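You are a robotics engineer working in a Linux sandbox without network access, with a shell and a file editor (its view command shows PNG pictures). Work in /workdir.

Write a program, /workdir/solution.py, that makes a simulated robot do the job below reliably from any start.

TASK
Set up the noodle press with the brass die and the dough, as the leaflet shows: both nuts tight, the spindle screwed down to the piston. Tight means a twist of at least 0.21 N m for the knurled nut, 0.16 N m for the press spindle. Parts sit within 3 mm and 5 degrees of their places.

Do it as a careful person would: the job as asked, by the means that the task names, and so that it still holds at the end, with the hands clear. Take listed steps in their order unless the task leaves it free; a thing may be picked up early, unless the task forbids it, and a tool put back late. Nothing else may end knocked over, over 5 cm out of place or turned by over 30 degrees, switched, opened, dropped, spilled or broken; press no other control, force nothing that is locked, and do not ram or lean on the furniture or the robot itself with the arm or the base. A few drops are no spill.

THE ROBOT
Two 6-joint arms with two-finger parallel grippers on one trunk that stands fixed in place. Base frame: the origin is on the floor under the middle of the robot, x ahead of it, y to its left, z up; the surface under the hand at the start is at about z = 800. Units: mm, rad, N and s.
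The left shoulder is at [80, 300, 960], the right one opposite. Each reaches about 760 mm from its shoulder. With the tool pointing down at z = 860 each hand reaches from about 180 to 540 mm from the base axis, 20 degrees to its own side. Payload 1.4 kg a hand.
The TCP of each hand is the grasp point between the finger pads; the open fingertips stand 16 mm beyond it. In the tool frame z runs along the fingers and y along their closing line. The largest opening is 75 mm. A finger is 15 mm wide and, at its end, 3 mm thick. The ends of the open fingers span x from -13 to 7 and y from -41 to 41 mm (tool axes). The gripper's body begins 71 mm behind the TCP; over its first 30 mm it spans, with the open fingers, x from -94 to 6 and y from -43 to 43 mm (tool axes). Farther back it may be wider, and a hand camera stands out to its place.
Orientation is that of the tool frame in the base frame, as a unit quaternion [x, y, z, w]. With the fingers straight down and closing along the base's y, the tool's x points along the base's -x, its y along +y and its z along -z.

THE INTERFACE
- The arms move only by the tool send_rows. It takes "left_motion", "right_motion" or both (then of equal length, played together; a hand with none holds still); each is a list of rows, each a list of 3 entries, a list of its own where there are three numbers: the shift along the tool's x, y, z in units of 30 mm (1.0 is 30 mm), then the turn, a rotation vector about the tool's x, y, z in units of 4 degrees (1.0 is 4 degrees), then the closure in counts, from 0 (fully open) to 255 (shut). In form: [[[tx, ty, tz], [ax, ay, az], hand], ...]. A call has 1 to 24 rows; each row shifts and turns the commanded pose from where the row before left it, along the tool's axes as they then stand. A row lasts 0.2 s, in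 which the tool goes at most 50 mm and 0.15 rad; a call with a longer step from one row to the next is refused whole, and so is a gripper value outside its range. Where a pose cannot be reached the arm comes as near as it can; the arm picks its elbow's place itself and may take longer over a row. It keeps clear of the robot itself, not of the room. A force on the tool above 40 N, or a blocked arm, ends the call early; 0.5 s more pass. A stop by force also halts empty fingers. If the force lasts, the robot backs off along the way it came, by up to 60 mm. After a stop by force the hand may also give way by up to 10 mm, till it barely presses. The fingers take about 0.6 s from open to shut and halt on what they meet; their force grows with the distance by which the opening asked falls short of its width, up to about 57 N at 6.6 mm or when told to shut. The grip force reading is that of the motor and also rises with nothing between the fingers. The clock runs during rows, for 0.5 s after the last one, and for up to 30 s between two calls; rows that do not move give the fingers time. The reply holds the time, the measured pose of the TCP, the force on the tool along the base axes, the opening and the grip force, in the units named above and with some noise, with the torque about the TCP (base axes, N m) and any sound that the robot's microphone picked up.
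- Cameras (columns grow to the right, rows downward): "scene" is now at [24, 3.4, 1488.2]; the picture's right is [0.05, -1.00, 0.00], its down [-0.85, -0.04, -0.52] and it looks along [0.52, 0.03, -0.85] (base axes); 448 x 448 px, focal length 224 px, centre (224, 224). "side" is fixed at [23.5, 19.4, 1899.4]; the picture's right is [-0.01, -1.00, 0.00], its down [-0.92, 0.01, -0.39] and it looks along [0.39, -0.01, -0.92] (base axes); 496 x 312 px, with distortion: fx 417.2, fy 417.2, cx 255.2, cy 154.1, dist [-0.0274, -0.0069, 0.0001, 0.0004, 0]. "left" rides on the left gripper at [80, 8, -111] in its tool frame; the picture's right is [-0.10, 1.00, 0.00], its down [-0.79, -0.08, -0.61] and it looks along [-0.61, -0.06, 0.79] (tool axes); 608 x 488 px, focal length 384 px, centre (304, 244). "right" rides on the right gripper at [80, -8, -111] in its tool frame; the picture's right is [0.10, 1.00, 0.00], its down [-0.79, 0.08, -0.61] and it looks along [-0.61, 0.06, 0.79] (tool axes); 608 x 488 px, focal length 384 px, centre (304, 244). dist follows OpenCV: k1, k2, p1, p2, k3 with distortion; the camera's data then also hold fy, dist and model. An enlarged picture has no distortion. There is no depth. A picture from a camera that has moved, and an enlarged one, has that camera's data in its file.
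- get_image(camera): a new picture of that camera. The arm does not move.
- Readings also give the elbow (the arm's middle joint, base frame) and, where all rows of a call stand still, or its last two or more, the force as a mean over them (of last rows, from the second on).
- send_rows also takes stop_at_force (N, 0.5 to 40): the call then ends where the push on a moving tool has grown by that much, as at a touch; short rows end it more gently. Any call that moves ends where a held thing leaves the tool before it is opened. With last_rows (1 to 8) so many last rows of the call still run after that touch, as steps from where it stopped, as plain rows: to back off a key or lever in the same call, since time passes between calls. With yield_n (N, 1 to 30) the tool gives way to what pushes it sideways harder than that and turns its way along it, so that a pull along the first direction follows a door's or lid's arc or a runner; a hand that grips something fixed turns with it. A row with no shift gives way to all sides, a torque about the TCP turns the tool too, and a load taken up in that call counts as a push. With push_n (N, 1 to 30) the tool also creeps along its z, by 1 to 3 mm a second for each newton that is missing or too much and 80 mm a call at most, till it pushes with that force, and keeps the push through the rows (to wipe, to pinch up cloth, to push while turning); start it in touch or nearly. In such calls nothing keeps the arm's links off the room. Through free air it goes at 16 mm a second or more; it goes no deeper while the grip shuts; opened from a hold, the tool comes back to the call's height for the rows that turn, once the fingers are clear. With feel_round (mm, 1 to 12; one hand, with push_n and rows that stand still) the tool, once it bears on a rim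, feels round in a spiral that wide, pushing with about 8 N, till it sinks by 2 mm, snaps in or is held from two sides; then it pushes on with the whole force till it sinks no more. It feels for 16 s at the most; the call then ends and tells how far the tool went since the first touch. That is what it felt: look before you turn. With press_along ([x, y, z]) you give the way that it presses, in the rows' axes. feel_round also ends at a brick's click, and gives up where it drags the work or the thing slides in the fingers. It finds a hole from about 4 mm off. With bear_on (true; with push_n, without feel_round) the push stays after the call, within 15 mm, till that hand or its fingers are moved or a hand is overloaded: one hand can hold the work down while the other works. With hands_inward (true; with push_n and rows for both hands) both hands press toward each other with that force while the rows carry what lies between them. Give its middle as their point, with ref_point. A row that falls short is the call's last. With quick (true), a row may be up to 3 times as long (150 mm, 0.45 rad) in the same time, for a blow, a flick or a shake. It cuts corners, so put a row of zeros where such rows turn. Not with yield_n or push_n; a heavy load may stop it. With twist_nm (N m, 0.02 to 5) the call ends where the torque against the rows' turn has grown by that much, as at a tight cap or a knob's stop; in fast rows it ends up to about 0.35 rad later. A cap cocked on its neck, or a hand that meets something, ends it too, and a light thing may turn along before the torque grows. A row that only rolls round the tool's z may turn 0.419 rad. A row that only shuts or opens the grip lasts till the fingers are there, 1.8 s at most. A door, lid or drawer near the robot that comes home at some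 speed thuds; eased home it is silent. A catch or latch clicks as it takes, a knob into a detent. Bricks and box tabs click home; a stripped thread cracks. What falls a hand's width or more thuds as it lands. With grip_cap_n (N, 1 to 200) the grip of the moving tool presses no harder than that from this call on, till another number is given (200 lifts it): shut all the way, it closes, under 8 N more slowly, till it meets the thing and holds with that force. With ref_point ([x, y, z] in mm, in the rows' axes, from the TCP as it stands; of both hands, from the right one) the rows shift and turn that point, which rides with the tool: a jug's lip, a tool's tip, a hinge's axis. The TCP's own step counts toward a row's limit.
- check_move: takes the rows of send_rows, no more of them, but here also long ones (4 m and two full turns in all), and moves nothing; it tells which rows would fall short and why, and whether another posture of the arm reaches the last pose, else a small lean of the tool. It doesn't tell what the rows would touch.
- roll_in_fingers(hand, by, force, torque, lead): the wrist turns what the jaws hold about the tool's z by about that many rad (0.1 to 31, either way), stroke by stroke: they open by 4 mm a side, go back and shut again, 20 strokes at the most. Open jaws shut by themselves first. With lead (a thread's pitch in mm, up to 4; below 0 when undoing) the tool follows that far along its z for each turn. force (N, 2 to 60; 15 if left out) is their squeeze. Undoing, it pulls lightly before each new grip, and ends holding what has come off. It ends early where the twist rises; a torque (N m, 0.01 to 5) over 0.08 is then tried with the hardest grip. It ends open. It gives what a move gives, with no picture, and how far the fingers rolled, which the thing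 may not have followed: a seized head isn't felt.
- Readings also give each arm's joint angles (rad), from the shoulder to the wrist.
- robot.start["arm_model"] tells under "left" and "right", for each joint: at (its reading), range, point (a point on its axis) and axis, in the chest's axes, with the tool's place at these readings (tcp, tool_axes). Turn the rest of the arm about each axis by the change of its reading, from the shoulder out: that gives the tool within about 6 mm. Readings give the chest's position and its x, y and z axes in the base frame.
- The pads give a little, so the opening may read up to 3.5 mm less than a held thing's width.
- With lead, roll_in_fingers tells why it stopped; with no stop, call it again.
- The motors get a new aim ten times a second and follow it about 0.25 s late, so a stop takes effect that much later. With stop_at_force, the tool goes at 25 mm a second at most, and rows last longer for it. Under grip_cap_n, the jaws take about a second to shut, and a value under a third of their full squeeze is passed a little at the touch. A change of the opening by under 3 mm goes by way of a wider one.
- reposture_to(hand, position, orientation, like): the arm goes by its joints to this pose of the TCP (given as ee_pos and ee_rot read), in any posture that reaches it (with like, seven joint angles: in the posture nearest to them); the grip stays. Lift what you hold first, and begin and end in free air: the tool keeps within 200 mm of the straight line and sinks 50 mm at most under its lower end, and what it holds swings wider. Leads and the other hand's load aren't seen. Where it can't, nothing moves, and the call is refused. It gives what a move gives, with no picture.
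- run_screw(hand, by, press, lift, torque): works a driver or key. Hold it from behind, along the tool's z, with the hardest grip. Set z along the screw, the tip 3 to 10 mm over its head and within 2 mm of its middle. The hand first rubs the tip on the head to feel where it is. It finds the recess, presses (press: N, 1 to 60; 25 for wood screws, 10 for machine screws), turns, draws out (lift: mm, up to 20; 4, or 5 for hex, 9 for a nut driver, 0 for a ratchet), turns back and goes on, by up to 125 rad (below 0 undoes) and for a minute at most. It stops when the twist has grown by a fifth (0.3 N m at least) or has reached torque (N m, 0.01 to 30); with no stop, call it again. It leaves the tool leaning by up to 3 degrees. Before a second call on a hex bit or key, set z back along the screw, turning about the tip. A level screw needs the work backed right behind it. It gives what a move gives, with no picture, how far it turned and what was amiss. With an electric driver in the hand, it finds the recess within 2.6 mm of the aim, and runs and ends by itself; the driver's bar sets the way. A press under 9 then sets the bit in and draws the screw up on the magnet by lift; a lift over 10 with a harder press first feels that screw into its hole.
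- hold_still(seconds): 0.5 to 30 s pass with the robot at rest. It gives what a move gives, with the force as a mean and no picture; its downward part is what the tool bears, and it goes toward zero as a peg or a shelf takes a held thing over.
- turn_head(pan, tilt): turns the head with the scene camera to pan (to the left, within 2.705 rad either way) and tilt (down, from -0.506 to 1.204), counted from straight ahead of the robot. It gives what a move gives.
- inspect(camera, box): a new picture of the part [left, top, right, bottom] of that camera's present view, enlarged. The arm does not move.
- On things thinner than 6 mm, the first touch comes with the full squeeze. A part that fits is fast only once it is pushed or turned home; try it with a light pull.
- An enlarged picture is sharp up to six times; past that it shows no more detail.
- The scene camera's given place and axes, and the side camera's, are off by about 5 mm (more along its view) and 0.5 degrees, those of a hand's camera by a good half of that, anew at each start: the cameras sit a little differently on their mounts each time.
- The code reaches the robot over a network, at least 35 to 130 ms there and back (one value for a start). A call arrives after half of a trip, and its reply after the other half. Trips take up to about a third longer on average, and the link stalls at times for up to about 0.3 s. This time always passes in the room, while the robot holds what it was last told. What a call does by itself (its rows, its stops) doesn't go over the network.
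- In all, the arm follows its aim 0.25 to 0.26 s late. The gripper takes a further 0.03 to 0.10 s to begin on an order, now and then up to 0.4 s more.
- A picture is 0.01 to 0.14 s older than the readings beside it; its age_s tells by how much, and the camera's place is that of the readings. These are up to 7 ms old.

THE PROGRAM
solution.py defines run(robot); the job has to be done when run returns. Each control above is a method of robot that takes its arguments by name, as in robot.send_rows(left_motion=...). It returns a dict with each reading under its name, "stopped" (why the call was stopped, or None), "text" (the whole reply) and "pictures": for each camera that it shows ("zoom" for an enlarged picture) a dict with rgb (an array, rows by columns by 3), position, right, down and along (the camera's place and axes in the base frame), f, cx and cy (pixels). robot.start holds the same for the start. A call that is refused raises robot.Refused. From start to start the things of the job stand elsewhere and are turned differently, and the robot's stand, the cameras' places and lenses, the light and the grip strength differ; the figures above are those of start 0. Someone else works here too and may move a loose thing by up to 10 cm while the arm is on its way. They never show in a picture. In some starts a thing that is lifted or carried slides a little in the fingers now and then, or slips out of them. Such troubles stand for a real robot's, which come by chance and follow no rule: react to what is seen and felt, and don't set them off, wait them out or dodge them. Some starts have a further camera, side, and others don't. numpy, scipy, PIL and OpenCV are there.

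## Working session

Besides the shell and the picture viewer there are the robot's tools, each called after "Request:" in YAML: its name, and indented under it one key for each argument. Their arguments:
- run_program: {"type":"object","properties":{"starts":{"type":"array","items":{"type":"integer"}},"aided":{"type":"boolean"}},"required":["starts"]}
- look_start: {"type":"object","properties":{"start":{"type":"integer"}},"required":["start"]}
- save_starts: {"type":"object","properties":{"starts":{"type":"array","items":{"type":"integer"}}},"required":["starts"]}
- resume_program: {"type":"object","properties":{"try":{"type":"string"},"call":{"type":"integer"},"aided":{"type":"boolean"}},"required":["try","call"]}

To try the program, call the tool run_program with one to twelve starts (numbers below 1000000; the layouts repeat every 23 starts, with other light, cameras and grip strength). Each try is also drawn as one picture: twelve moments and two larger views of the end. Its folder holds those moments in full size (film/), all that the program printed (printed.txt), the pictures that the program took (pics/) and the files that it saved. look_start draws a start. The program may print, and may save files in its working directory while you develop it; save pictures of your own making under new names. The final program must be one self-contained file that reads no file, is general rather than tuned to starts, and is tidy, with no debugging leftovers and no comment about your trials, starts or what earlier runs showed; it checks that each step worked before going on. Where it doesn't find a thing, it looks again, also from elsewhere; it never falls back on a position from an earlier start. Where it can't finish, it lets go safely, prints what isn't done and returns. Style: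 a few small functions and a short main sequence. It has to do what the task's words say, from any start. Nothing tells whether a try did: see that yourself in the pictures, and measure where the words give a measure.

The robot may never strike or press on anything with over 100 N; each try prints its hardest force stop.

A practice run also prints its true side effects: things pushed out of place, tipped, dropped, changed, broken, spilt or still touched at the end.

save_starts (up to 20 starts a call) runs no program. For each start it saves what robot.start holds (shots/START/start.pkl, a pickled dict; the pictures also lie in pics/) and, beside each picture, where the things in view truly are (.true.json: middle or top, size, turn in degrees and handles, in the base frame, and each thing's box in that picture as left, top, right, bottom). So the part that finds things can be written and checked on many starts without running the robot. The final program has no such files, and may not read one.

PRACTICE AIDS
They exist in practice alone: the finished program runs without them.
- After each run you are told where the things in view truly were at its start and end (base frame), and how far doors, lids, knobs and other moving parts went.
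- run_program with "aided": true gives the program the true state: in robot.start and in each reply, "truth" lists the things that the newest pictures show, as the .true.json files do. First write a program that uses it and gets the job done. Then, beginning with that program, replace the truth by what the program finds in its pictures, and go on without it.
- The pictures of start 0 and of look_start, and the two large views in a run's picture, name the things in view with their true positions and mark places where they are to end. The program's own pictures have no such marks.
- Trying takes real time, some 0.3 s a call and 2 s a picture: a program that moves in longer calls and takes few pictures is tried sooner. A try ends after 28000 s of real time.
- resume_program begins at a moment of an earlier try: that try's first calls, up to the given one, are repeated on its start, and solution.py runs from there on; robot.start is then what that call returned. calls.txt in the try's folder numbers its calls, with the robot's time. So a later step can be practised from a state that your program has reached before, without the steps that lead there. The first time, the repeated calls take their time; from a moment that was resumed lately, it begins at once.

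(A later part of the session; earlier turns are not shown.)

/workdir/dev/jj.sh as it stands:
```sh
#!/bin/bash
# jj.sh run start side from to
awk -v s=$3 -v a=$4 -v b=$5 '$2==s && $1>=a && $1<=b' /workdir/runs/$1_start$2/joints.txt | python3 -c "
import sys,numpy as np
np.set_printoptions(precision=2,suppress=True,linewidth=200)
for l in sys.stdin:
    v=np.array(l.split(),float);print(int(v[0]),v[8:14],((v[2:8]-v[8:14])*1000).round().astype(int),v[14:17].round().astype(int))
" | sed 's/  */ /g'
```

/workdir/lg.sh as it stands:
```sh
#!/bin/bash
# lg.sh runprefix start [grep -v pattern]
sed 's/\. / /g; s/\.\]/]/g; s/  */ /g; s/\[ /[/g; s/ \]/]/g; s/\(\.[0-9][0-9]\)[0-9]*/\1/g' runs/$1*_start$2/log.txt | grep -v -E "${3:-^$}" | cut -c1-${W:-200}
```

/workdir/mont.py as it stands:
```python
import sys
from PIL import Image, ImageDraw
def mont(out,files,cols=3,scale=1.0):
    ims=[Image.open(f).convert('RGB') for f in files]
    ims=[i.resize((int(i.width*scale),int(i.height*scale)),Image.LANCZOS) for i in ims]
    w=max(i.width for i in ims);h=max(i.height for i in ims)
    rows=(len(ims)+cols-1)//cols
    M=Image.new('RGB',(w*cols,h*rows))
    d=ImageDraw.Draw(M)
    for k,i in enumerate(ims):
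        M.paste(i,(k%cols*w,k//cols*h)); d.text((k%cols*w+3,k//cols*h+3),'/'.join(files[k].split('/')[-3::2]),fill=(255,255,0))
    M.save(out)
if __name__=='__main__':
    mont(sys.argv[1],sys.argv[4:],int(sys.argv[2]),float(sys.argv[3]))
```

```bash
cd /workdir; show(){ W=150 ./lg.sh 024 $1 | awk -v a=$2 -v b=$3 '{n=substr($2,2)+0} n>=a && n<=b'; echo; }; show 74 22 140 | cut -c7-; 
```

```text
2 fit 1 l f383 stand q 0.44 own 0.44 z 3.3 [-15.5 -2.6 -0.4]
3 grip 75 -> 74.7 0.0 F [-0.8 2.2 -1.9]
5 fit 2 l f383 die q 0.37 own 0.37 z 5.1 [4.3 10.8 5.9]
7 fit 3 l f383 die q 0.43 own 0.43 z 1.3 [0.4 -0 2.4]
8 line_up 1 3.0 -> 0.6
9 fit 4 l f383 die q 0.45 own 0.45 z 0.8 [0.3 -0 1.1]
0 lower 1 [0.4 0.1 1.3]
1 fit 5 l f383 die q 0.37 own 0.37 z 0.4 [-0 -0.1 0.4]
2 grip 64 -> 64.1 0.0 F [-0.7 -1.1 0.7]
3 grip 0 -> 58.8 30.4 F [-0.4 -0.9 0.2]
5 fit 6 l f383 die q 0.36 own 0.36 z 0.8 [0.3 -0.3 1]
7 fit 7 l f383 die+ q 0.40 own 0.40 z 3.0 [0 0.1 0.5] [-6 1 -2.9]
8 fit 8 r f1930 die+ q 0.50 own 0.47 z 2.3 [0.2 -1.8 2.5] [0 -1.6 2.6]
40 fit 9 l f383 die+ q 0.39 own 0.44 z 1.2 [-0 -0.1 -0] [0.1 -0.4 -0.1]
41 fit 10 r f2011 die+ q 0.52 own 0.54 z 2.1W [1.1 -0.4 1.4] [-0.1 -0.4 0.9]
45 line_up 4 4.1 -> 0.6
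46 fit 11 l f383 die+ q 0.41 own 0.43 z 4.2 [0.2 1.1 1] [2.7 0.6 0]
47 fit 12 r f1992 die+ q 0.54 own 0.55 z 1.2W [0.9 0.6 0.6] [-0.2 -0.1 0.2]
48 line_up 1 2.5 -> 0.2
49 fit 13 l f383 die+ q 0.42 own 0.43 z 2.3W [0.1 0.6 1.3] [-1 0.3 0]
50 fit 14 r f1992 die+ q 0.55 own 0.56 z 1.1W [1 0.8 0.5] [-0.1 -0.2 0.1]
50 HOVER [2.5 -1.8 94.5] tilt 1.2
51 rise -18.5 did -10.5 [-2.2 1.7 1.7]
55 fit 15 l f383 die+ q 0.38 own 0.38 z 4.4 [-0 0.8 -0.1] [-1.3 -1.1 -0.3]
56 fit 16 r f1971 die+ q 0.49 own 0.39 z 2.4 [0.3 -0.3 0.4] [0.1 -0.5 0.3]
59 fit 17 l f383 die+ q 0.43 own 0.40 z 2.3W [0.1 0 1.3] [-0.9 2.7 0.2]
60 fit 18 r f1992 die+ q 0.52 own 0.44 z 0.9W [0.8 -0.1 0.1] [-0.2 -0.1 0]
69 line_up 9 3.0 -> 2.1
70 fit 19 l f383 die+ q 0.41 own 0.42 z 2.0 [0.1 0.8 0.4] [1.3 -1.4 -0.4]
71 fit 20 r f1992 die+ q 0.50 own 0.45 z 0.9W [0.5 0.4 0.1] [0.2 -0.1 -0]
72 line_up 1 1.7 -> 0.1
73 fit 21 l f383 die+ q 0.43 own 0.40 z 1.0W [0.1 0.1 0.9] [0.2 -0.2 -0.1]
74 fit 22 r f1992 die+ q 0.51 own 0.50 z 0.7W [0.6 0.5 0.3] [-0 0 0.1]
74 HOVER [1.3 -2.1 87.5] tilt 1.4
75 rise -11.5 did -3.0 [-1.5 1.1 2.1]
79 fit 23 l f383 die+ q 0.40 own 0.43 z 1.2W [0.1 0.3 1] [0.5 -1 -0.1]
80 fit 24 r f1950 die+ q 0.52 own 0.41 z 1.7 [0.4 0.7 0.3] [-0.1 -0.2 -0]
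83 fit 25 l f383 die+ q 0.32 own 0.44 z 3.3 [0.1 0 0.4] [1.4 0.2 -0]
84 fit 26 r f1992 die+ q 0.57 own 0.55 z 1.6W [0.2 0.2 -0.1] [-0.4 0.1 -0.2]
88 line_up 4 4.0 -> 0.3
89 fit 27 l f383 die+ q 0.43 own 0.47 z 1.8W [-0 0.3 0.9] [-0.8 1.1 0.2]
90 fit 28 r f2011 die+ q 0.56 own 0.54 z 0.8W [0.7 0.7 0.3] [-0.1 -0.1 0]
90 HOVER [2.7 -2.5 99.3] tilt 0.4
91 rise -23.3 did -14.9 [-3.4 2.7 -0.8]
95 fit 29 l f383 die+ q 0.40 own 0.45 z 1.1W [0.1 0.4 1.1] [0.1 -1.4 -0.2]
96 fit 30 r f1910 die+ q 0.58 own 0.51 z 1.0W [0.8 0.4 0.2] [-0.1 -0.2 -0]
97 PRINT trouble: the die does not go in
98 ASIDE die
101 fit 31 l f383 die q 0.27 own 0.27 z 1.5 [-0.1 0.2 -0]
103 rise -10.3 did -8.7 [-1.5 1.7 1.7]
104 grip 75 -> 75.0 0.1 F [-0.2 1.1 0.1]
107 CHECKPOINT die_107
116 SURVEY 7s die 82 [315 4] unknown []
116 PLAN die 0.71 left 28 
117 fit 32 r f383 stand q 0.76 own 0.76 z 1.5 [2.5 -0 0.3]
118 grip 75 -> 75.0 0.0 F [-0.3 -1.1 1.5]
120 fit 33 l f383 die q 0.44 own 0.44 z 1.3 [-1.4 -1.8 -0.7]
122 fit 34 l f383 die q 0.47 own 0.47 z 1.4 [1.4 -0.1 0.8]
123 lower 1 [-0.7 1.5 0.9]
124 fit 35 l f383 die q 0.36 own 0.36 z 1.0 [-0.3 -0.8 -0.2]
125 grip 64 -> 64.1 0.0 F [-0.9 1.4 1]
126 grip 0 -> 58.7 31.3 F [-2.1 2.5 2.2]
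128 fit 36 l f383 die q 0.34 own 0.34 z 0.4 [-0.3 -0.3 0]
130 fit 37 l f383 die+ q 0.37 own 0.37 z 2.2 [0.1 -0.2 0.5] [2.1 0.7 0.4]
131 fit 38 r f1818 die+ q 0.52 own 0.55 z 1.4W [1.1 0.9 0.6] [0.5 0.2 0.4]
133 fit 39 l f383 die+ q 0.40 own 0.37 z 1.1W [-0 -0.2 1.2] [-3 0.2 -0.5]
134 fit 40 r f1950 die+ q 0.47 own 0.47 z 1.2W [-0.9 1.7 0.1] [-1.4 -0.8 2.7]
138 line_up 4 1.0 -> 0.5
139 fit 41 l f383 die+ q 0.35 own 0.34 z 5.1 [-0.2 -1.1 -0.1] [-2.4 -0.3 -0.4]
140 fit 42 r f1971 die+ q 0.48 own 0.49 z 1.0W [0.9 -0.6 0.2] [0.1 0.1 0.2]
```

```bash
cd /workdir; python3 mont.py v/a.png 3 0.8 runs/024_start74/f0{10,14,16,24,30,29}.jpg; dev/jj.sh 024 74 1 36 97
```

```text
36 [0.57 0.69 1.07 0.81 1.57 0.14] [ 4 15 -24 3 -14 -15] [-4 3 -4]
39 [0.57 0.73 1.08 0.81 1.57 0.15] [ 7 14 13 -31 10 12] [0 0 0]
42 [0.57 0.73 1.08 0.79 1.57 0.15] [ 1 -1 -8 10 22 1] [-2 1 -2]
43 [0.57 0.73 1.08 0.79 1.56 0.15] [ 0 -1 -5 6 4 1] [-1 0 -1]
44 [0.57 0.73 1.08 0.79 1.56 0.15] [-1 -2 -4 5 22 -2] [-2 2 -2]
45 [0.57 0.73 1.08 0.79 1.56 0.15] [ 1 -1 -5 5 24 0] [-1 2 -2]
48 [0.57 0.73 1.08 0.79 1.57 0.15] [-1 0 -8 -7 21 0] [ 0 0 -1]
51 [0.57 0.75 1.08 0.79 1.57 0.15] [ 0 34 -10 -7 5 0] [-2 2 2]
52 [0.57 0.76 1.08 0.79 1.57 0.15] [ 0 31 -5 -10 5 0] [-2 2 4]
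53 [0.57 0.76 1.07 0.8 1.58 0.15] [ -1 28 0 -15 1 1] [-3 2 3]
54 [0.57 0.76 1.07 0.8 1.58 0.15] [ 2 28 0 -15 -4 0] [-3 2 2]
57 [0.57 0.76 1.07 0.8 1.58 0.15] [ 0 -40 -5 -13 1 -1] [ 0 0 -3]
58 [0.58 0.74 1.1 0.78 1.58 0.15] [ 11 -49 22 -33 -6 -14] [ 4 -3 0]
61 [0.58 0.74 1.1 0.78 1.58 0.15] [ 0 -8 -12 -7 12 -1] [-2 2 -3]
62 [0.58 0.74 1.1 0.78 1.58 0.15] [ 1 -10 -8 2 11 0] [-2 1 -1]
63 [0.58 0.74 1.1 0.78 1.57 0.15] [ 0 -10 -10 1 7 0] [-2 1 -3]
64 [0.58 0.74 1.1 0.78 1.57 0.15] [ 1 -11 -8 -1 5 1] [-1 1 -2]
65 [0.58 0.74 1.1 0.77 1.56 0.15] [ 0 -10 -10 2 18 0] [-2 2 -2]
66 [0.58 0.74 1.1 0.78 1.56 0.15] [ 1 -10 -8 -16 22 0] [-2 2 -3]
67 [0.58 0.74 1.1 0.77 1.56 0.15] [ 0 -10 -8 5 24 -1] [ 0 0 -2]
68 [0.58 0.74 1.1 0.77 1.57 0.15] [ -1 -10 -9 8 19 0] [-1 0 -3]
69 [0.58 0.74 1.1 0.78 1.57 0.15] [ 0 -10 -9 -4 18 0] [-3 1 -3]
72 [0.58 0.74 1.09 0.78 1.58 0.15] [ 0 -8 -10 2 19 1] [-2 1 -2]
75 [0.58 0.75 1.08 0.78 1.58 0.15] [ 1 26 0 -13 4 1] [-2 1 2]
76 [0.58 0.76 1.08 0.78 1.57 0.15] [ 2 24 1 -9 5 1] [-3 3 0]
77 [0.58 0.76 1.08 0.77 1.58 0.15] [ 0 22 3 0 2 1] [-1 2 1]
78 [0.58 0.76 1.07 0.78 1.57 0.15] [ -3 19 10 -12 5 -1] [-2 1 2]
81 [0.58 0.76 1.07 0.78 1.57 0.15] [ 0 -58 -8 -14 3 1] [ 0 0 -3]
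82 [0.58 0.77 0.99 0.86 1.57 0.15] [-11 8 -8 -5 -16 3] [-5 4 -3]
85 [0.58 0.78 0.99 0.87 1.59 0.15] [ -3 -15 -3 6 20 1] [ 0 1 -2]
86 [0.58 0.78 0.99 0.88 1.59 0.15] [ 0 -15 -6 -3 25 0] [-3 2 -2]
87 [0.58 0.78 0.98 0.88 1.59 0.15] [ -1 -15 -3 -6 23 0] [ 0 0 -2]
88 [0.58 0.78 0.98 0.88 1.59 0.15] [ 0 -15 -5 -2 25 0] [-2 1 -2]
91 [0.58 0.81 0.97 0.88 1.59 0.15] [ -1 26 -1 -14 6 1] [-3 3 -1]
92 [0.58 0.82 0.96 0.88 1.59 0.15] [ -1 16 14 -11 4 1] [-5 3 0]
93 [0.58 0.82 0.96 0.87 1.59 0.15] [ 0 14 17 -4 9 1] [-4 2 0]
94 [0.58 0.82 0.95 0.87 1.58 0.15] [-3 10 21 -2 21 -3] [-3 2 0]
97 [0.59 0.82 0.94 0.87 1.57 0.15] [ -1 -65 8 -19 5 0] [ 0 1 -3]
```

View /workdir/v/a.png

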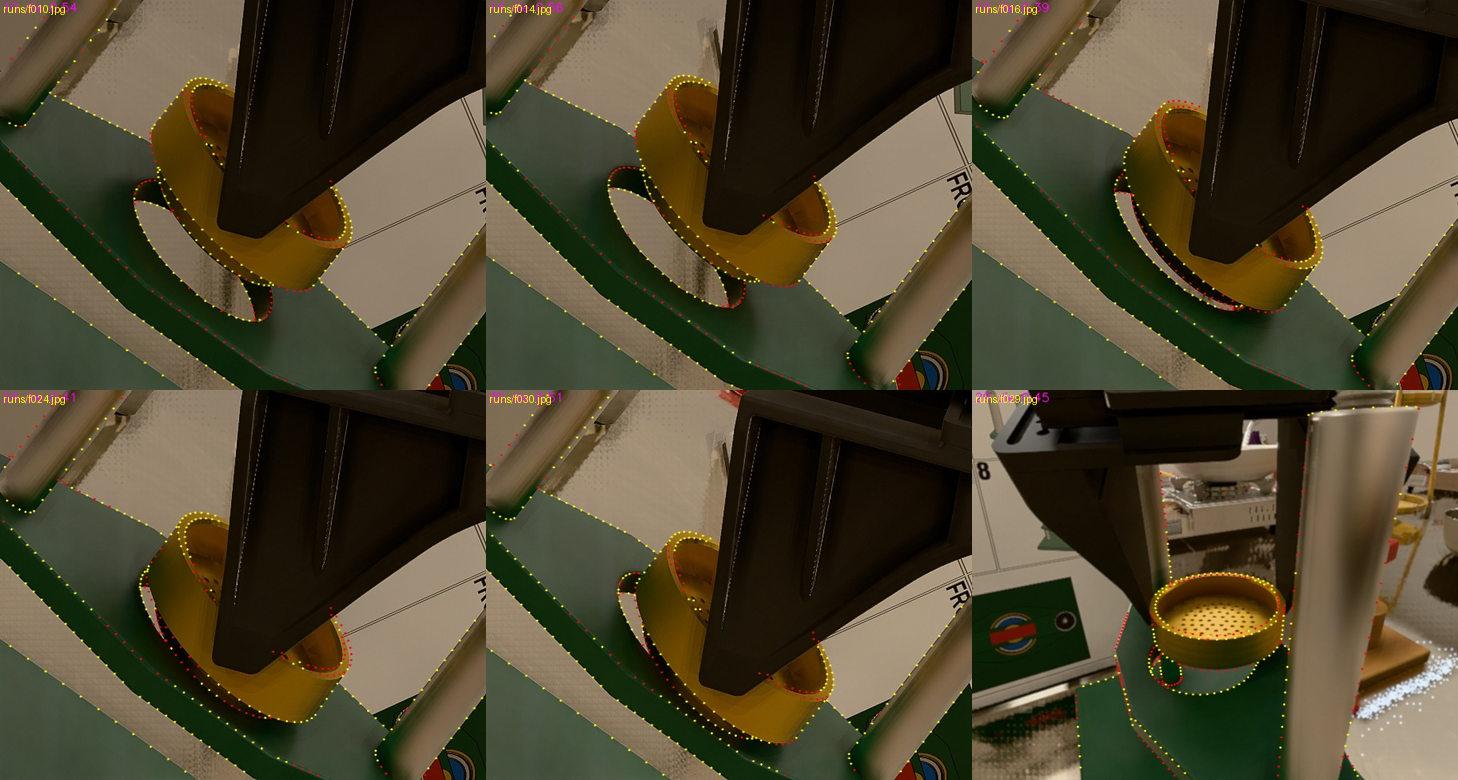

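```bash
cd /workdir; show(){ W=130 ./lg.sh 024 $1 | awk -v a=$2 -v b=$3 '{n=substr($2,2)+0} n>=a && n<=b'; echo; }; show 73 235 352 | cut -c6- | sed 's/ own [0-9.]*//; s/ q / /'; dev/jj.sh 024 73 1 262 300 | head -30
```

```text
#237 line_up 4 1.5 -> 0.8
#238 fit 73 l f383 piston+ 0.49 z 1.4 [0 0 -0.1] [-0.1 0.3 0.1]
#239 fit 74 r f2064 piston+ 0.68 z 0.9 [-0.1 -0.1 -0.1] [-0 -0 -0.1]
#239 HOVER [0.2 0.2 185.6] tilt 1.6
#240 rise -21.6 did -24.2 [-3.2 4.1 -2.7]
#241 fit 75 l f383 piston+ 0.36 z 2.3 [0 -0.1 -0.1] [-0.4 -0.5 -0.2]
#242 fit 76 r f2011 piston+ 0.69 z 0.9W [-0.7 0.5 0.2] [0 -0.2 0.3]
#243 rise -8.3 did -7.6 [-2.3 1.7 -1.3]
#244 grip 28 -> 27.5 0.1 F [-3.5 2.2 -1.5]
#247 fit 77 s f1346 piston+ 0.57 z 0.9 [0.6 0.1 -0.1] [0 0 -0.1]
#248 fit 78 l f2333 piston+ 0.54 z 3.5 [5.3 2 -1.5] [6.6 0.2 -1.4]
#249 fit 79 r f1960 piston+ 0.57 z 1.6 [-0.2 -0 0.2] [-0.2 -0 0.2]
#249 PLACE piston True [-0.6 -0 136.1] tilt 0.3
#249 DONE piston [-0.6 -0 136.1] tilt 0.3
#249 CHECKPOINT yoke_249
#258 SURVEY 4s unknown []
#258 PLAN yoke 0.84 right 20 
#259 fit 80 l f383 stand+ 0.61 z 2.9 [0.1 -0.1 -1] [0.1 -0.1 -0.8]
#261 fit 81 r f383 stand+ 0.42 z 4.6W [-14.2 -13.1 -22.7] [-16 -11.9 -20.9]
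#262 grip 56 -> 55.8 0.1 F [-2.7 -2.4 -3.5]
#264 fit 82 r f383 yoke 0.64 z 1.6 [0.2 -2.2 -2.2]
#266 fit 83 r f383 yoke 0.63 z 1.7 [0.3 -1.6 -1.3]
#267 lower 1 [-0.4 0.1 0.5]
#268 fit 84 r f383 yoke 0.57 z 0.4 [0.2 -0 -0.2]
#269 grip 30 -> 29.8 0.0 F [-0.9 -1 0.4]
#270 grip 0 -> 24.8 52.1 F [-0.7 -0.5 3.5]
#272 fit 85 r f383 yoke 0.57 z 0.4 [-0.1 0.1 -0.4]
#274 fit 86 r f383 yoke+ 0.59 z 3.5 [-0.1 0.1 0.2] [-3.1 -4.8 1.5]
#275 fit 87 l f1467 yoke+ 0.65 z 3.8W [-2 2.1 -6.6] [-1.6 0.9 -6.7]
#277 fit 88 r f383 yoke+ 0.55 z 6.7 [0.1 -0.9 1] [-1.5 -1.1 0.4]
#278 fit 89 l f1467 yoke+ 0.63 z 2.0 [-0 0.8 -1] [0.1 0.3 -1.1]
#281 line_up 3 4.7 -> 0.7
#282 fit 90 r f383 yoke+ 0.60 z 5.8 [-0 -0 -0] [2.2 -0.8 -0.7]
#283 fit 91 l f1458 yoke+ 0.60 z 2.0 [-0 -0.4 -0.5] [-0.1 0.1 -0.5]
#292 line_up 9 1.7 -> 0.3
#293 fit 92 r f383 yoke+ 0.61 z 0.7 [-0 -0 0] [0.1 0.2 0.1]
#294 fit 93 l f1449 yoke+ 0.62 z 1.1 [0 0.4 -0.3] [0.1 0.2 -0.3]
#294 HOVER [3.9 7.1 202.5] tilt 2.1
#295 rise -21.5 did -13.5 [-3.1 -2.7 1.5]
#299 fit 94 r f383 yoke+ 0.61 z 2.3W [0.1 -0.3 0.2] [0.7 -1.6 -0.2]
#300 fit 95 l f1440 yoke+ 0.62 z 1.4 [-0.1 0.7 -0.3] [0 0.2 -0.3]
#303 fit 96 r f383 yoke+ 0.60 z 2.0 [-0 -0 -0.5] [0.4 1.4 0.3]
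#304 fit 97 l f1486 yoke+ 0.60 z 1.5 [0.1 -0.5 -0.2] [-0.1 0.1 -0.2]
#307 line_up 3 1.9 -> 0.6
#308 fit 98 r f383 yoke+ 0.61 z 1.6 [0 -0 0] [0.4 -0.3 -0.1]
#309 fit 99 l f1474 yoke+ 0.57 z 2.4 [-0.2 0.6 -0.1] [-0.1 0.2 -0.1]
#309 HOVER [4.5 5.8 189.9] tilt 0.7
#310 rise -8.9 did -1.0 [-0.6 -0.5 3.7]
#314 fit 100 r f383 yoke+ 0.58 z 4.0 [0 -0 0.1] [-0.8 -1.2 -0.9]
#315 fit 101 l f1440 yoke+ 0.61 z 1.7W [-0.3 1.5 -0.4] [0.1 0.3 -0.5]
#318 fit 102 r f383 yoke+ 0.61 z 2.8 [0 -0.3 0.4] [1 1.3 0.7]
#319 fit 103 l f1476 yoke+ 0.61 z 1.6 [-0.1 -0.1 -0.1] [-0.1 0.1 -0.1]
#320 line_up 1 3.5 -> 0.6
#321 fit 104 r f383 yoke+ 0.61 z 4.1W [-0.1 -0.1 0.5] [-1.4 -0.6 -0.2]
#322 fit 105 l f1458 yoke+ 0.62 z 1.1 [-0.4 0.6 -0.1] [-0.1 0 -0.1]
#323 line_up 1 1.0 -> 0.7
#324 fit 106 r f383 yoke+ 0.57 z 1.9 [-0 -0 0] [-0.3 -0.5 -0.2]
#325 fit 107 l f1458 yoke+ 0.63 z 0.8W [-0.2 0.2 -0.3] [0 0.1 -0.4]
#330 line_up 5 1.1 -> 0.6
#331 fit 108 r f383 yoke+ 0.59 z 2.4 [-0 -0.1 0] [1.1 0.3 0.1]
#332 fit 109 l f1462 yoke+ 0.61 z 1.4 [0 0.2 -0.1] [0 0.1 -0.1]
#341 line_up 9 1.7 -> 4.7
#342 fit 110 r f383 yoke+ 0.59 z 1.5 [0 -0 -0] [-0.1 -0.6 -0.4]
#343 fit 111 l f1449 yoke+ 0.64 z 0.9W [-0 0.2 -0.3] [-0 0.2 -0.3]
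#343 HOVER [6.2 1.8 189.7] tilt 1.0
#344 rise -8.7 did -0.5 [-1.7 -1.8 -0.4]
#348 fit 112 r f383 yoke+ 0.62 z 1.6 [-0 -0.1 -0] [0.3 -0.2 -0.1]
#349 fit 113 l f1440 yoke+ 0.65 z 2.1 [0 0.4 -0.2] [0.2 -0.1 -0.2]
#350 PRINT trouble: the yoke does not go in
#351 ASIDE yoke
```

```bash
cd /workdir; show(){ W=130 ./lg.sh 024 $1 | awk -v a=$2 -v b=$3 '{n=substr($2,2)+0} n>=a && n<=b'; echo; }; show 76 955 1120 | cut -c6- | sed 's/ own [0-9.]*//; s/ q / /' | grep -v -E "grip 75"; cat runs/024_start76/printed.txt | tail -30
```

```text
 #955 fit 336 r f383 spindle+ 0.56 z 1.1 [0 0.4 -0.4] [0.1 -0.2 -0.6] [-8.8 8.9 -0.2 -0.2 -0.2]
 #956 fit 337 s f1127 spindle+ 0.59 z 0.4 [-0 -0 -0] [0 -0 -0]
 #957 fit 338 l f2120 spindle+ 0.60 z 0.6W [1.2 -0.5 -0.2] [0 -0 0] [-0.9 -1 -1.1 -1.2 16.6 -0.9]
 #957 lower 0 [-0.7 -0.5 -1.2]
 #958 grip 0 -> 15.0 49.1 F [-0.6 0.7 -0.2]
 #959 swing 14 did -91 M 0.06 
 #960 level 176.70
 #962 fit 339 r f383 spindle+ 0.50 z 1.2 [0.3 -0.8 -0.5] [0.5 -0.4 -0.7] [3.1 -0.8 0.1 0 0 -0.2 0.1]
 #963 fit 340 s f1127 spindle+ 0.60 z 1.2W [-3.1 -0.3 0.5] [0 0 -0]
 #964 fit 341 l f2177 spindle+ 0.58 z 1.1W [1.3 1.4 1] [0 -0 0] [4 3.2 3.1 2 1.6 19.6 1.2]
 #964 lower 0 [-0.6 0.4 -2.1]
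 #965 grip 0 -> 55.3 46.4 F [-0.4 -0.2 0]
 #966 STOP stopped in row 4 (right hand): the torque grew by the amount asked; th
 #967 swing 14 did -9 M 0.07 STOP
 #968 level 178.03
 #970 fit 342 r f383 spindle+ 0.54 z 1.6W [0.2 -0.7 -3.9] [0.4 -0.2 -0.5] [-10 -12.8 0.8 0 0 -0.1]
 #971 fit 343 s f1127 spindle+ 0.61 z 1.0W [-1.4 0.5 0.6] [0 0 -0.1]
 #972 fit 344 l f2201 spindle+ 0.55 z 1.3W [1.3 -1.7 -0.9] [-0 0 0] [-5.2 -5.2 -5 -4.6 -4 15.2 -2.6]
 #972 lower 0 [-0.2 0.3 0.5]
 #973 grip 0 -> 56.0 46.7 F [-4.1 0.9 -0.3]
 #983 STRAIN 0.13 after -12 55.9
 #984 level 175.64
 #986 fit 345 r f383 spindle+ 0.49 z 2.4 [2.1 -0 0.7] [2.3 0.3 0.8] [-15.8 0.1 0.1 -0.1 0 0]
 #987 fit 346 s f1127 spindle+ 0.60 z 0.7W [-1.7 -0.9 0.1] [0 0 -0]
 #988 fit 347 l f2229 spindle+ 0.57 z 1.0 [0.7 0.7 0.9] [-0 0 0] [1.9 1.4 1.2 0.9 1.2 18.9 1.2]
 #991 lower 3 [3.9 -0.5 1.2]
 #992 grip 0 -> 55.7 47.0 F [-3.1 -1.6 -0.1]
 #993 swing 11 did -67 M 0.09 
 #994 level 175.85
 #996 fit 348 r f383 spindle+ 0.58 z 0.6W [-0.1 -1.6 -0.2] [0.4 -0 -0.5] [-9 11.8 2.5 -0.5 -0.8]
 #997 fit 349 s f1127 spindle+ 0.61 z 0.9 [0.9 -0.7 0.3] [0 0 -0]
 #998 fit 350 l f2120 spindle+ 0.53 z 1.3 [-0 0.3 -0.1] [0 -0 -0] [1.2 1.1 1 9.4 0.5]
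 #999 lower 1 [1 0.9 -1.8]
 #1000 grip 0 -> 15.2 50.7 F [-2.7 0.7 -0.3]
 #1001 swing 14 did -93 M 0.09 
 #1002 level 173.49
 #1004 fit 351 r f383 spindle+ 0.54 z 0.9 [-0.1 -0.3 -0.5] [0.2 -0.5 -0.8] [-19.9 -3.8 0.8 -0.1 -0.1 -0.2 0.1]
 #1005 fit 352 s f1127 spindle+ 0.61 z 0.7W [1.7 -0.6 -0.4] [0 0 -0]
 #1006 fit 353 l f2160 spindle+ 0.56 z 1.0 [-0.9 -0.5 -0.4] [0 -0 -0] [-24.2 -1.2 -1 -1 -1.2 9.5]
 #1006 lower 0 [-0.4 -0.2 1.7]
 #1007 grip 0 -> 55.3 46.8 F [-1.4 0.2 -0.2]
 #1008 swing 13 did -89 M 0.10 
 #1009 level 172.19
 #1011 fit 354 r f383 spindle+ 0.54 z 0.8 [0.4 -0.3 -0.4] [0.2 -0.3 -0.5] [-0.2 -2 -0.9 -0.2 -0.2]
 #1012 fit 355 s f1127 spindle+ 0.60 z 0.3 [0 -0 -0] [0 0 -0]
 #1013 fit 356 l f2101 spindle+ 0.56 z 1.2W [2.3 -0.4 -0.1] [0 -0 -0] [-22.9 1.2 0.6 0.5 0 -0.4 18]
 #1013 lower 0 [-0.5 -0.1 -0.1]
 #1014 grip 0 -> 15.4 49.0 F [-2.7 0.5 0.7]
 #1015 swing 14 did -91 M 0.08 
 #1016 level 172.17
 #1018 fit 357 r f383 spindle+ 0.52 z 1.4 [0.3 -1.3 -0.1] [0.2 -0.4 -0.1] [-0.2 8 -1.9 0 0 0 0.1]
 #1019 fit 358 s f1127 spindle+ 0.62 z 0.7W [1.8 -0.5 -0.4] [0 0 -0]
 #1020 fit 359 l f2152 spindle+ 0.57 z 1.5W [0.2 -1 -0.2] [0 -0 -0] [-24.4 -4 -3.9 -3.6 -2.6 9.9]
 #1020 lower 0 [0.3 -0.4 2.2]
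 #1021 grip 0 -> 55.4 47.7 F [-0.3 0 0.2]
 #1022 STOP stopped in row 10 (right hand): the torque grew by the amount asked; t
 #1023 swing 25 did -31 M -0.19 STOP
 #1024 level 170.79
 #1026 fit 360 r f383 spindle+ 0.51 z 1.8W [1.3 1 -0.8] [1.1 0.3 0.8] [0.8 0.1 1.9 0.5 0.1 0 1]
 #1027 fit 361 s f1127 spindle+ 0.62 z 0.2 [-0.1 -0.1 0.1] [-0 0 -0]
 #1028 fit 362 l f2287 spindle+ 0.65 z 1.5W [0 3.5 1.4] [0.1 -0 0] [-22.1 3 3.8 3.1 3.6 23]
 #1028 lower 0 [1.5 -0.5 -2.6]
 #1029 grip 0 -> 56.1 46.7 F [2.8 0.2 1]
 #1033 STRAIN 0.74 after -2 56.1
 #1034 PRINT trouble: the spindle does not go down tight
 #1037 CHECKPOINT spindle_1037
 #1038 fit 363 s f1143 spindle+ 0.60 z 1.7W [0 3.2 1.8] [0 0 -0]
 #1039 fit 364 l f2243 spindle+ 0.54 z 2.0W [5.3 -7.9 -0.7] [0 -0 0] [-5.4 -5.6 -5.6 -5.6 6.5]
 #1040 fit 365 r f1555 spindle+ 0.49 z 2.0W [0.9 2.1 0.9] [-2.2 0.1 0.4] [-1.4 0.2 25.1 -0.5]
 #1040 PLACE spindle True [2.7 1 168.1] tilt 2.6
 #1040 STROKES right [52 70 -20]
 #1041 fit 366 l f383 stand+ 0.46 z 1.7 [-0 0 0] [-0 0 0]
 #1044 fit 367 r f383 spindle+ 0.53 z 1.4W [-3.9 1.8 0.1] [2.1 0.2 0.2] [-1.1 3.8 4]
 #1045 fit 368 s f1127 spindle+ 0.62 z 1.2W [-2.5 0.3 1.4] [0 0 0]
 #1046 fit 369 l f2311 spindle+ 0.67 z 1.7W [-0.8 1.3 -0.6] [-0.1 -0.1 0] [-3.4 -3.6 -3.9 -4.4 -4.2 6.6]
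 #1048 line_up 2 17.6 -> 1.0
 #1049 fit 370 r f383 spindle+ 0.49 z 3.7 [-4 -0.5 -1.3] [-3.6 -1 -0.6] [-0.6 1.6 3.9 4.2]
 #1050 fit 371 s f1127 spindle+ 0.62 z 0.7W [1.1 0.8 -0.7] [0 0 0]
 #1051 fit 372 l f2309 spindle+ 0.67 z 1.1W [1.7 -2.5 -1.1] [0 -0 0] [-4.2 -4.5 -4.8 -4.6 6]
 #1052 line_up 1 3.0 -> 0.1
 #1053 fit 373 r f383 spindle+ 0.48 z 1.7W [0.6 0.8 -0.7] [-0.4 0.2 0.2] [-0.4 5.8 5.8]
 #1054 fit 374 s f1127 spindle+ 0.63 z 0.9W [0.4 0.9 0.1] [0 0 0]
 #1055 fit 375 l f2333 spindle+ 0.67 z 1.5W [1.1 -1.4 -0.9] [0 -0 -0] [-3.9 -4 -4.2 -4.2 -4]
 #1056 lower 1 [-0.1 0.5 -1]
 #1057 fit 376 r f383 spindle+ 0.57 z 1.8W [1.6 3.3 3.6] [0.1 -0.2 0.2] [-2.4 -0.8 -0.8 4.1 -0.4 1.3]
 #1058 fit 377 s f1127 spindle+ 0.62 z 0.6W [1.7 1.3 -0.8] [0 -0 -0]
 #1059 fit 378 l f2309 spindle+ 0.65 z 1.0W [2.3 -1 -0.7] [0 -0 0] [-23.2 -2.2 -3 -4 -4.5 -6.9 -6.6]
 #1061 line_up 2 15.4 -> 1.7
 #1061 lower 0 [-1.2 -0.7 -1.7]
 #1062 fit 379 r f383 spindle+ 0.56 z 2.4W [-0.8 -0.1 2.5] [-1.9 -0.2 -0.5] [-1.5 -0.2 -0.4 0.2 -0.1 3.7 -11.8 -0.
 #1063 fit 380 s f1127 spindle+ 0.61 z 0.2 [0 0 -0] [0 0 -0]
 #1064 fit 381 l f2333 spindle+ 0.69 z 1.2W [-2.3 0.1 0.2] [-0 -0 -0] [-16.4 3.9 2.6 1.6 0.1 -2.6 -3]
 #1066 line_up 2 14.5 -> 1.2
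 #1067 lower 1 [-0.9 -0.1 -1.1]
 #1068 fit 382 r f383 spindle+ 0.58 z 1.4W [0.6 2.2 2] [0.2 0.7 0.1] [-1.5 -0.8 -0.2 -0.1 4.5 0.2 2.4]
 #1069 fit 383 s f1127 spindle+ 0.61 z 0.4 [-0.6 -0.8 0.5] [0 0 -0]
 #1070 fit 384 l f2309 spindle+ 0.69 z 1.2W [-7 2.8 1.5] [0 0 0] [4.1 2.9 2 1.1 -2.2 2.5]
 #1071 STOP stopped in row 1 (right hand): the held thing left the tool; the comma
 #1072 grip 0 -> 0.3 46.5 F [0.5 0.3 -0.1]
 #1072 PRINT trouble: the grip on the spindle missed
 #1073 grip 30.3 -> 29.8 0.1 F [0.8 -0.2 0.3]
 #1075 CHECKPOINT spindle_1075
 #1077 fit 385 s f1127 spindle+ 0.50 z 2.6W [4.1 -2.9 -0.2] [0 -0 0]
 #1078 fit 386 l f2333 spindle+ 0.62 z 1.4W [-4.4 2.8 0.2] [-0 0 0.1] [-19.8 2.1 1.6 1.4 0.6 0.8 18.2]
 #1079 fit 387 r f1534 spindle+ 0.51 z 1.5W [1.2 1.6 1.3] [-1.7 0 0.7] [-0.1 -1 -0.1 25.1 -0.5 -0.5]
 #1079 PLACE spindle True [-0.3 0.2 169.9] tilt 2.6
 #1079 STROKES right [52 70 -20]
 #1080 fit 388 l f383 stand+ 0.46 z 1.1 [-0 0 0] [0 0 0]
 #1083 fit 389 r f383 spindle+ 0.54 z 2.2 [1.7 0.1 0.1] [2.2 0.1 0] [0.7 1.4 0.5]
 #1084 fit 390 s f1127 spindle+ 0.54 z 1.0W [-0.2 -0.9 -0.2] [0 -0 0]
 #1085 fit 391 l f2256 spindle+ 0.64 z 2.0 [0.7 0.1 0.2] [-0.1 0 0] [-21.6 0.6 0.4 0.1 -0.2 0.2 18]
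 #1087 line_up 2 2.3 -> 0.7
 #1088 fit 392 r f383 spindle+ 0.59 z 3.8 [-2.6 -2 -1.6] [-2.2 -0.7 -1.4] [0.5 0.4 0.5]
 #1089 fit 393 s f1127 spindle+ 0.54 z 1.2 [0.2 0.2 -0.6] [0 -0 0]
 #1090 fit 394 l f2283 spindle+ 0.62 z 0.5W [0.7 0.5 0.1] [0 -0 -0] [-22.8 -0.2 0.1 -0.8 -0.9 -0.5 17.2]
 #1091 line_up 1 2.8 -> 0.9
 #1092 fit 395 r f383 spindle+ 0.59 z 1.4W [-0.3 -0.8 0.3] [-0.9 0.1 0.3] [0.4 0.5 0.2]
 #1093 fit 396 s f1127 spindle+ 0.54 z 1.3 [0 0.1 -0.5] [0 -0 0]
 #1094 fit 397 l f2283 spindle+ 0.61 z 1.1 [0.1 0.1 -0.2] [-0 0 0] [-22 0 0.4 -0.2 -0.6 -0.2 17]
 #1095 lower 1 [-0.8 -0.1 0.2]
 #1096 fit 398 r f383 spindle+ 0.49 z 2.5W [0.4 1.2 6.4] [-0.2 -0.1 0.1] [-1.6 -0.3 -0.2 0 2.2 -0.4]
 #1097 fit 399 s f1127 spindle+ 0.52 z 0.7 [1.1 0.8 -0.6] [0 -0 0]
 #1098 fit 400 l f2309 spindle+ 0.64 z 0.8W [-2.3 2.4 1.1] [-0.1 0.1 0.1] [-21.1 3.1 2.8 2.4 1.4 1.5 18.8]
 #1099 grip 0 -> 55.2 47.4 F [-2 0.6 1]
 #1100 STOP stopped in row 3 (right hand): the torque grew by the amount asked; th
 #1101 swing 9 did -6 M -0.20 STOP
 #1102 level 172.38
 #1104 fit 401 r f383 spindle+ 0.49 z 1.9 [-0.2 -0.6 -0.2] [-0.7 -0.2 -0.2] [-1.5 -1.6 0 0.8 -0.1 -1 -1.9]
 #1105 fit 402 s f1127 spindle+ 0.56 z 0.8 [-0.2 -0.1 0.1] [0 0 -0]
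 #1106 fit 403 l f2309 spindle+ 0.64 z 3.0 [-0.4 -0.2 0.2] [-0.1 0 0] [-22.2 0.6 0 -0.2 0.1 17.6]
 #1108 lower 2 [-0.4 -0.5 -2.8]
 #1109 grip 0 -> 55.8 46.2 F [-1.6 -1.1 0.2]
 #1111 STRAIN 0.50 after -0 55.8
 #1113 DONE spindle [-0.1 0.2 171.5] tilt 1.1

trouble: the dough is not where it was
trouble: something is in the way of the right hand
trouble: the spindle does not go down tight
trouble: the grip on the spindle missed
```

```bash
cd /workdir; python3 mont.py v/a.png 3 0.8 runs/024_start76/f3{60,61,62,82,83,84}.jpg
```

```text
(no output)
```

View /workdir/v/a.png

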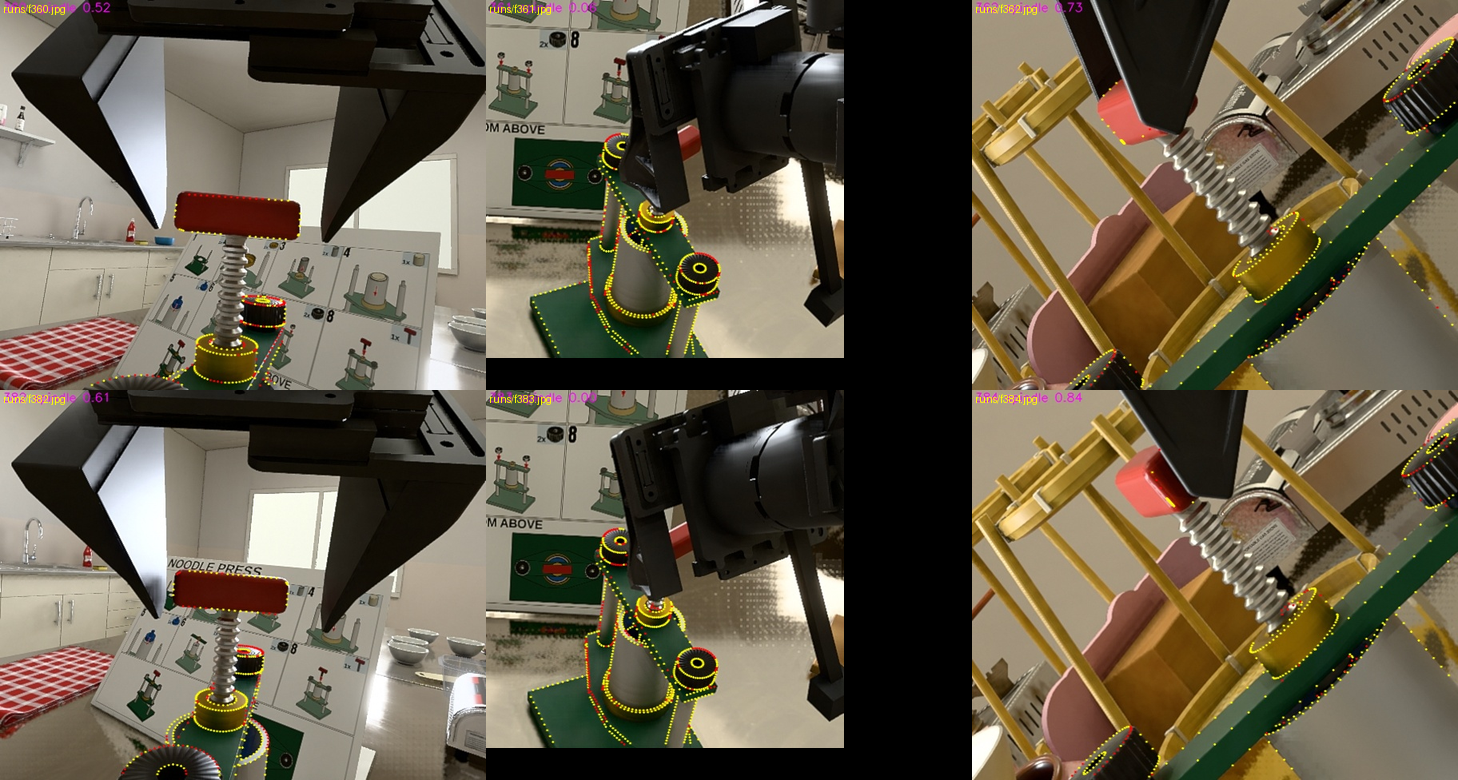

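```bash
cd /workdir; show(){ W=170 ./lg.sh 024 $1 | awk -v a=$2 -v b=$3 '{n=substr($2,2)+0} n>=a && n<=b'; echo; }; show 88 0 50 | cut -c6- | sed 's/ own [0-9.]*//; s/ q / /' | head -30; dev/jj.sh 024 88 -1 0 40;  show 89 890 960 | cut -c6- | sed 's/ own [0-9.]*//; s/ q / /' | head -40
```

```text
 CHECKPOINT die_6
18 SURVEY 47s stand 63 [367 -27] leaflet 61 [723 68] block 58 [368 -198] spindle 64 [368 -199] yoke 62 [251 7] die 68 [245 283] board 62 [406 261] piston 67 [405 160
18 PLAN die 0.54 right 41 0.71 right 28 [560 -40 800]
20 fit 0 l f383 stand 0.63 z 0.9 [1.3 -10.8 -15]
22 fit 1 r f383 stand 0.65 z 1.8 [4.9 5.4 4.5]
23 grip 75 -> 75.1 0.0 F [-1.1 -1.9 -2.5]
23 PRINT trouble: the right hand finds no free way
24 grip 75 -> 75.1 0.1 F [-1.2 -1.8 -2.9]
26 CHECKPOINT die_26
35 SURVEY 4s unknown []
35 PLAN die 0.29 left 10 0.57 left 20 [480 100 800]
36 fit 2 r f383 stand 0.67 z 2.2 [8.5 -1.5 -0.8]
38 fit 3 l f383 stand 0.62 z 2.7 [-10.5 19.2 13.7]
39 grip 75 -> 74.9 0.1 F [-2.1 2 -2.8]
41 fit 4 l f383 die 0.66 z 1.9 [-2.8 -2.6 -1.6]
#43 fit 5 l f383 die 0.62 z 1.0 [-1.1 -0 -0.9]
#44 lower 1 [3.4 -0.4 1.3]
#45 fit 6 l f383 die 0.53 z 0.9 [-0.5 -0.7 -0.6]
#46 line_up 1 2.9 -> 0.7
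#46 lower 0 [0.9 -0.6 1.7]
#47 fit 7 l f383 die 0.50 z 0.6 [-0.2 0.4 0.2]
#48 grip 64 -> 64.0 0.1 F [0.9 0.2 -0.5]
#49 grip 0 -> 58.7 33.9 F [-0.5 -0.5 0.2]

6 [-0. 0.05 1.51 1.15 1.57 0.01] [ 8 -23 -18 18 -19 12] [0 0 0]
8 [-0.51 -0.5 1.9 1.21 0.8 -1.63] [ -7 -15 22 17 -22 -11] [ 1 -1 1]
21 [ 0.77 -0.02 1.34 1.48 1.59 0.07] [ 12 16 -13 20 22 21] [-1 -2 -2]
23 [ 0.77 -0.02 1.34 1.48 1.59 0.07] [ 12 16 -12 18 22 21] [-1 -2 -2]
24 [ 0.77 -0.02 1.33 1.48 1.59 0.07] [ 12 16 -11 18 22 21] [-1 -2 -3]
25 [ 0.77 -0.17 1.33 1.48 1.59 0.07] [ 4 -21 10 -5 4 2] [1 1 0]
26 [-0.32 -0.6 1.9 1.52 0.62 -1.75] [ -4 -17 22 -9 -22 -14] [1 0 2]
 #890 DONE second nut [0.1 0.1 182.2] tilt 0.1
 #890 CHECKPOINT spindle_890
 #903 SURVEY 3s unknown []
 #903 PLAN spindle 0.70 right 52 
 #904 fit 284 l f383 stand+ 0.51 z 1.0 [1.4 -0.7 -1] [1.2 -0.6 -0.9]
 #905 grip 75 -> 74.8 0.0 F [-1 0.2 -1.7]
 #907 fit 285 r f383 spindle 0.22 z 3.0 [4.2 -2.8 -1.1] [0.6 0.6 0.4]
 #909 fit 286 r f383 spindle 0.52 z 1.6W [1.8 -3.3 3] [0.5 0 0.4]
 #910 line_up 1 7.8 -> 1.2
 #911 fit 287 r f383 spindle 0.50 z 1.1 [-0.6 -0.6 -0.3] [0.1 0.1 0 0]
 #912 lower 1 [1.4 0.4 1]
 #913 fit 288 r f383 spindle 0.14 z 0.8 [0 0 0]
 #913 PRINT trouble: the spindle is not where it was
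 #914 grip 75 -> 74.8 0.0 F [-1.1 -1 1.2]
 #916 CHECKPOINT spindle_916
 #928 SURVEY 7s spindle 69 [581 -192] unknown []
 #928 PLAN spindle 0.30 right 60 
 #929 fit 289 l f383 stand+ 0.52 z 0.9 [-0.2 0.1 0.1] [-0.2 0.2 0.1]
 #930 grip 75 -> 74.8 0.2 F [-0.6 0.4 1.1]
 #932 fit 290 r f383 spindle 0.44 z 2.5 [4.1 -1.9 -1.2] [0.8 0.8]
 #934 fit 291 r f383 spindle 0.19 z 1.5 [0 0 0]
 #934 PRINT trouble: the spindle is not where it was
 #935 grip 75 -> 74.8 0.1 F [-3 -0.8 0.8]
 #937 CHECKPOINT spindle_937
 #948 SURVEY 6s spindle 69 [581 -192] unknown []
 #948 PLAN spindle 0.18 right 60 
 #949 fit 292 l f383 stand+ 0.51 z 0.8 [0 0.1 0.1] [0 0.1 0.1]
 #950 grip 75 -> 74.8 0.0 F [0.5 -0.1 1.5]
 #952 fit 293 r f383 spindle 0.36 z 2.4 [3.7 -1.9 -0.9] [0.2 0.1 0.1]
 #954 fit 294 r f383 spindle 0.53 z 1.0W [1.6 -1.9 2.5] []
 #956 line_up 2 2.5 -> 1.1
 #957 fit 295 r f383 spindle 0.43 z 0.5 [0.1 0.1 0.8] []
 #958 line_up 1 2.3 -> 1.3
 #959 fit 296 r f383 spindle 0.52 z 2.8 [-0.6 -0.8 -1.3] []
```

```bash
cd /workdir; python3 mont.py v/a.png 3 0.8 runs/024_start89/f2{85,87,88,91,93,96}.jpg
```

```text
(no output)
```

View /workdir/v/a.png

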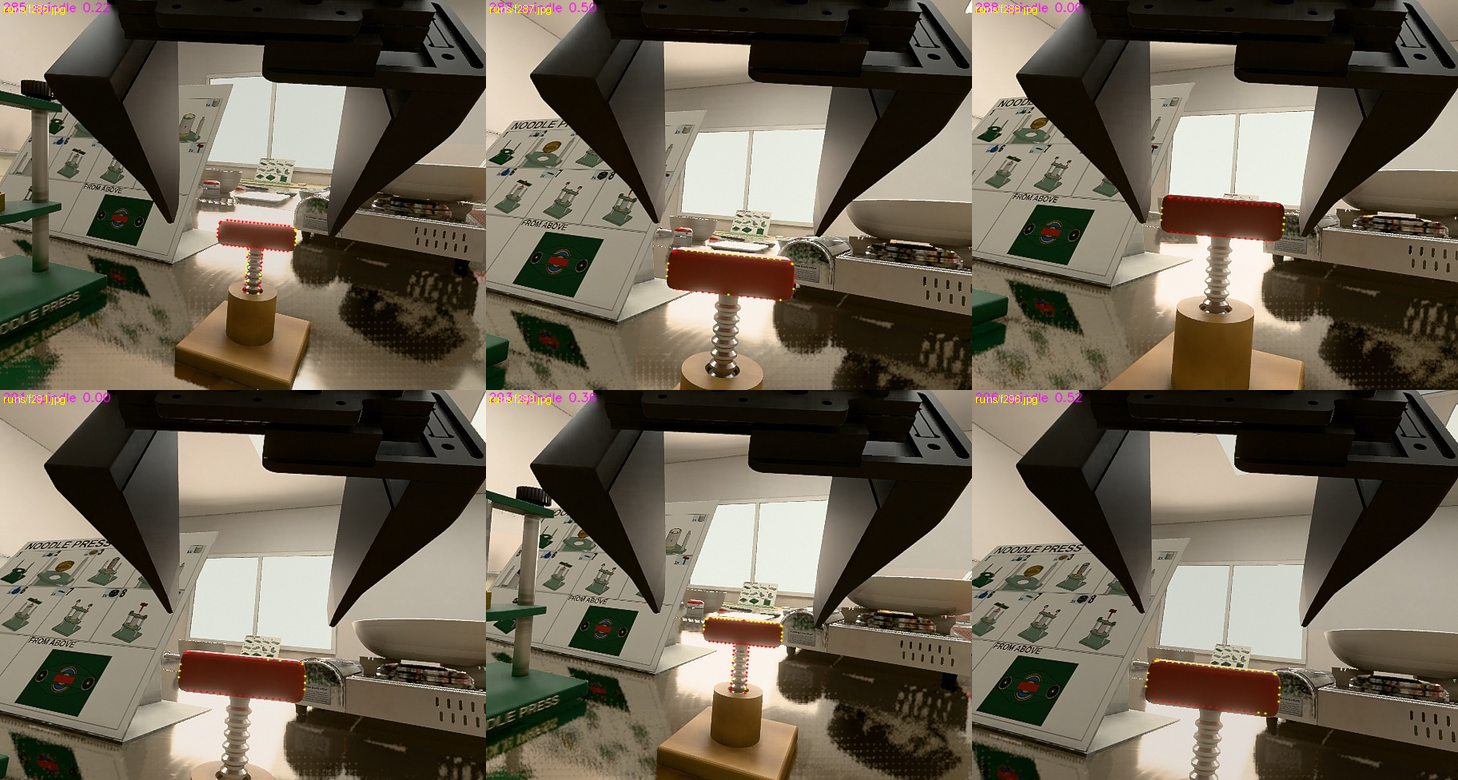

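```bash
cd /workdir; python3 -c "
import cv2,numpy as np
a=[cv2.resize(cv2.imread('runs/024_start89/f%d.jpg'%k)[y:y+80,x:x+190],None,fx=4,fy=4,interpolation=cv2.INTER_NEAREST) for k,x,y in ((288,220,235),(291,205,310))]
cv2.imwrite('v/a.png',np.hstack(a))"; ls runs/024_start89/pics | head; ls runs/024_start89/pics | wc -l
```

```text
000_left.json
000_left.png
000_right.json
000_right.png
000_scene.json
000_scene.png
000_side.json
000_side.png
002_scene.json
002_scene.png
1024
```

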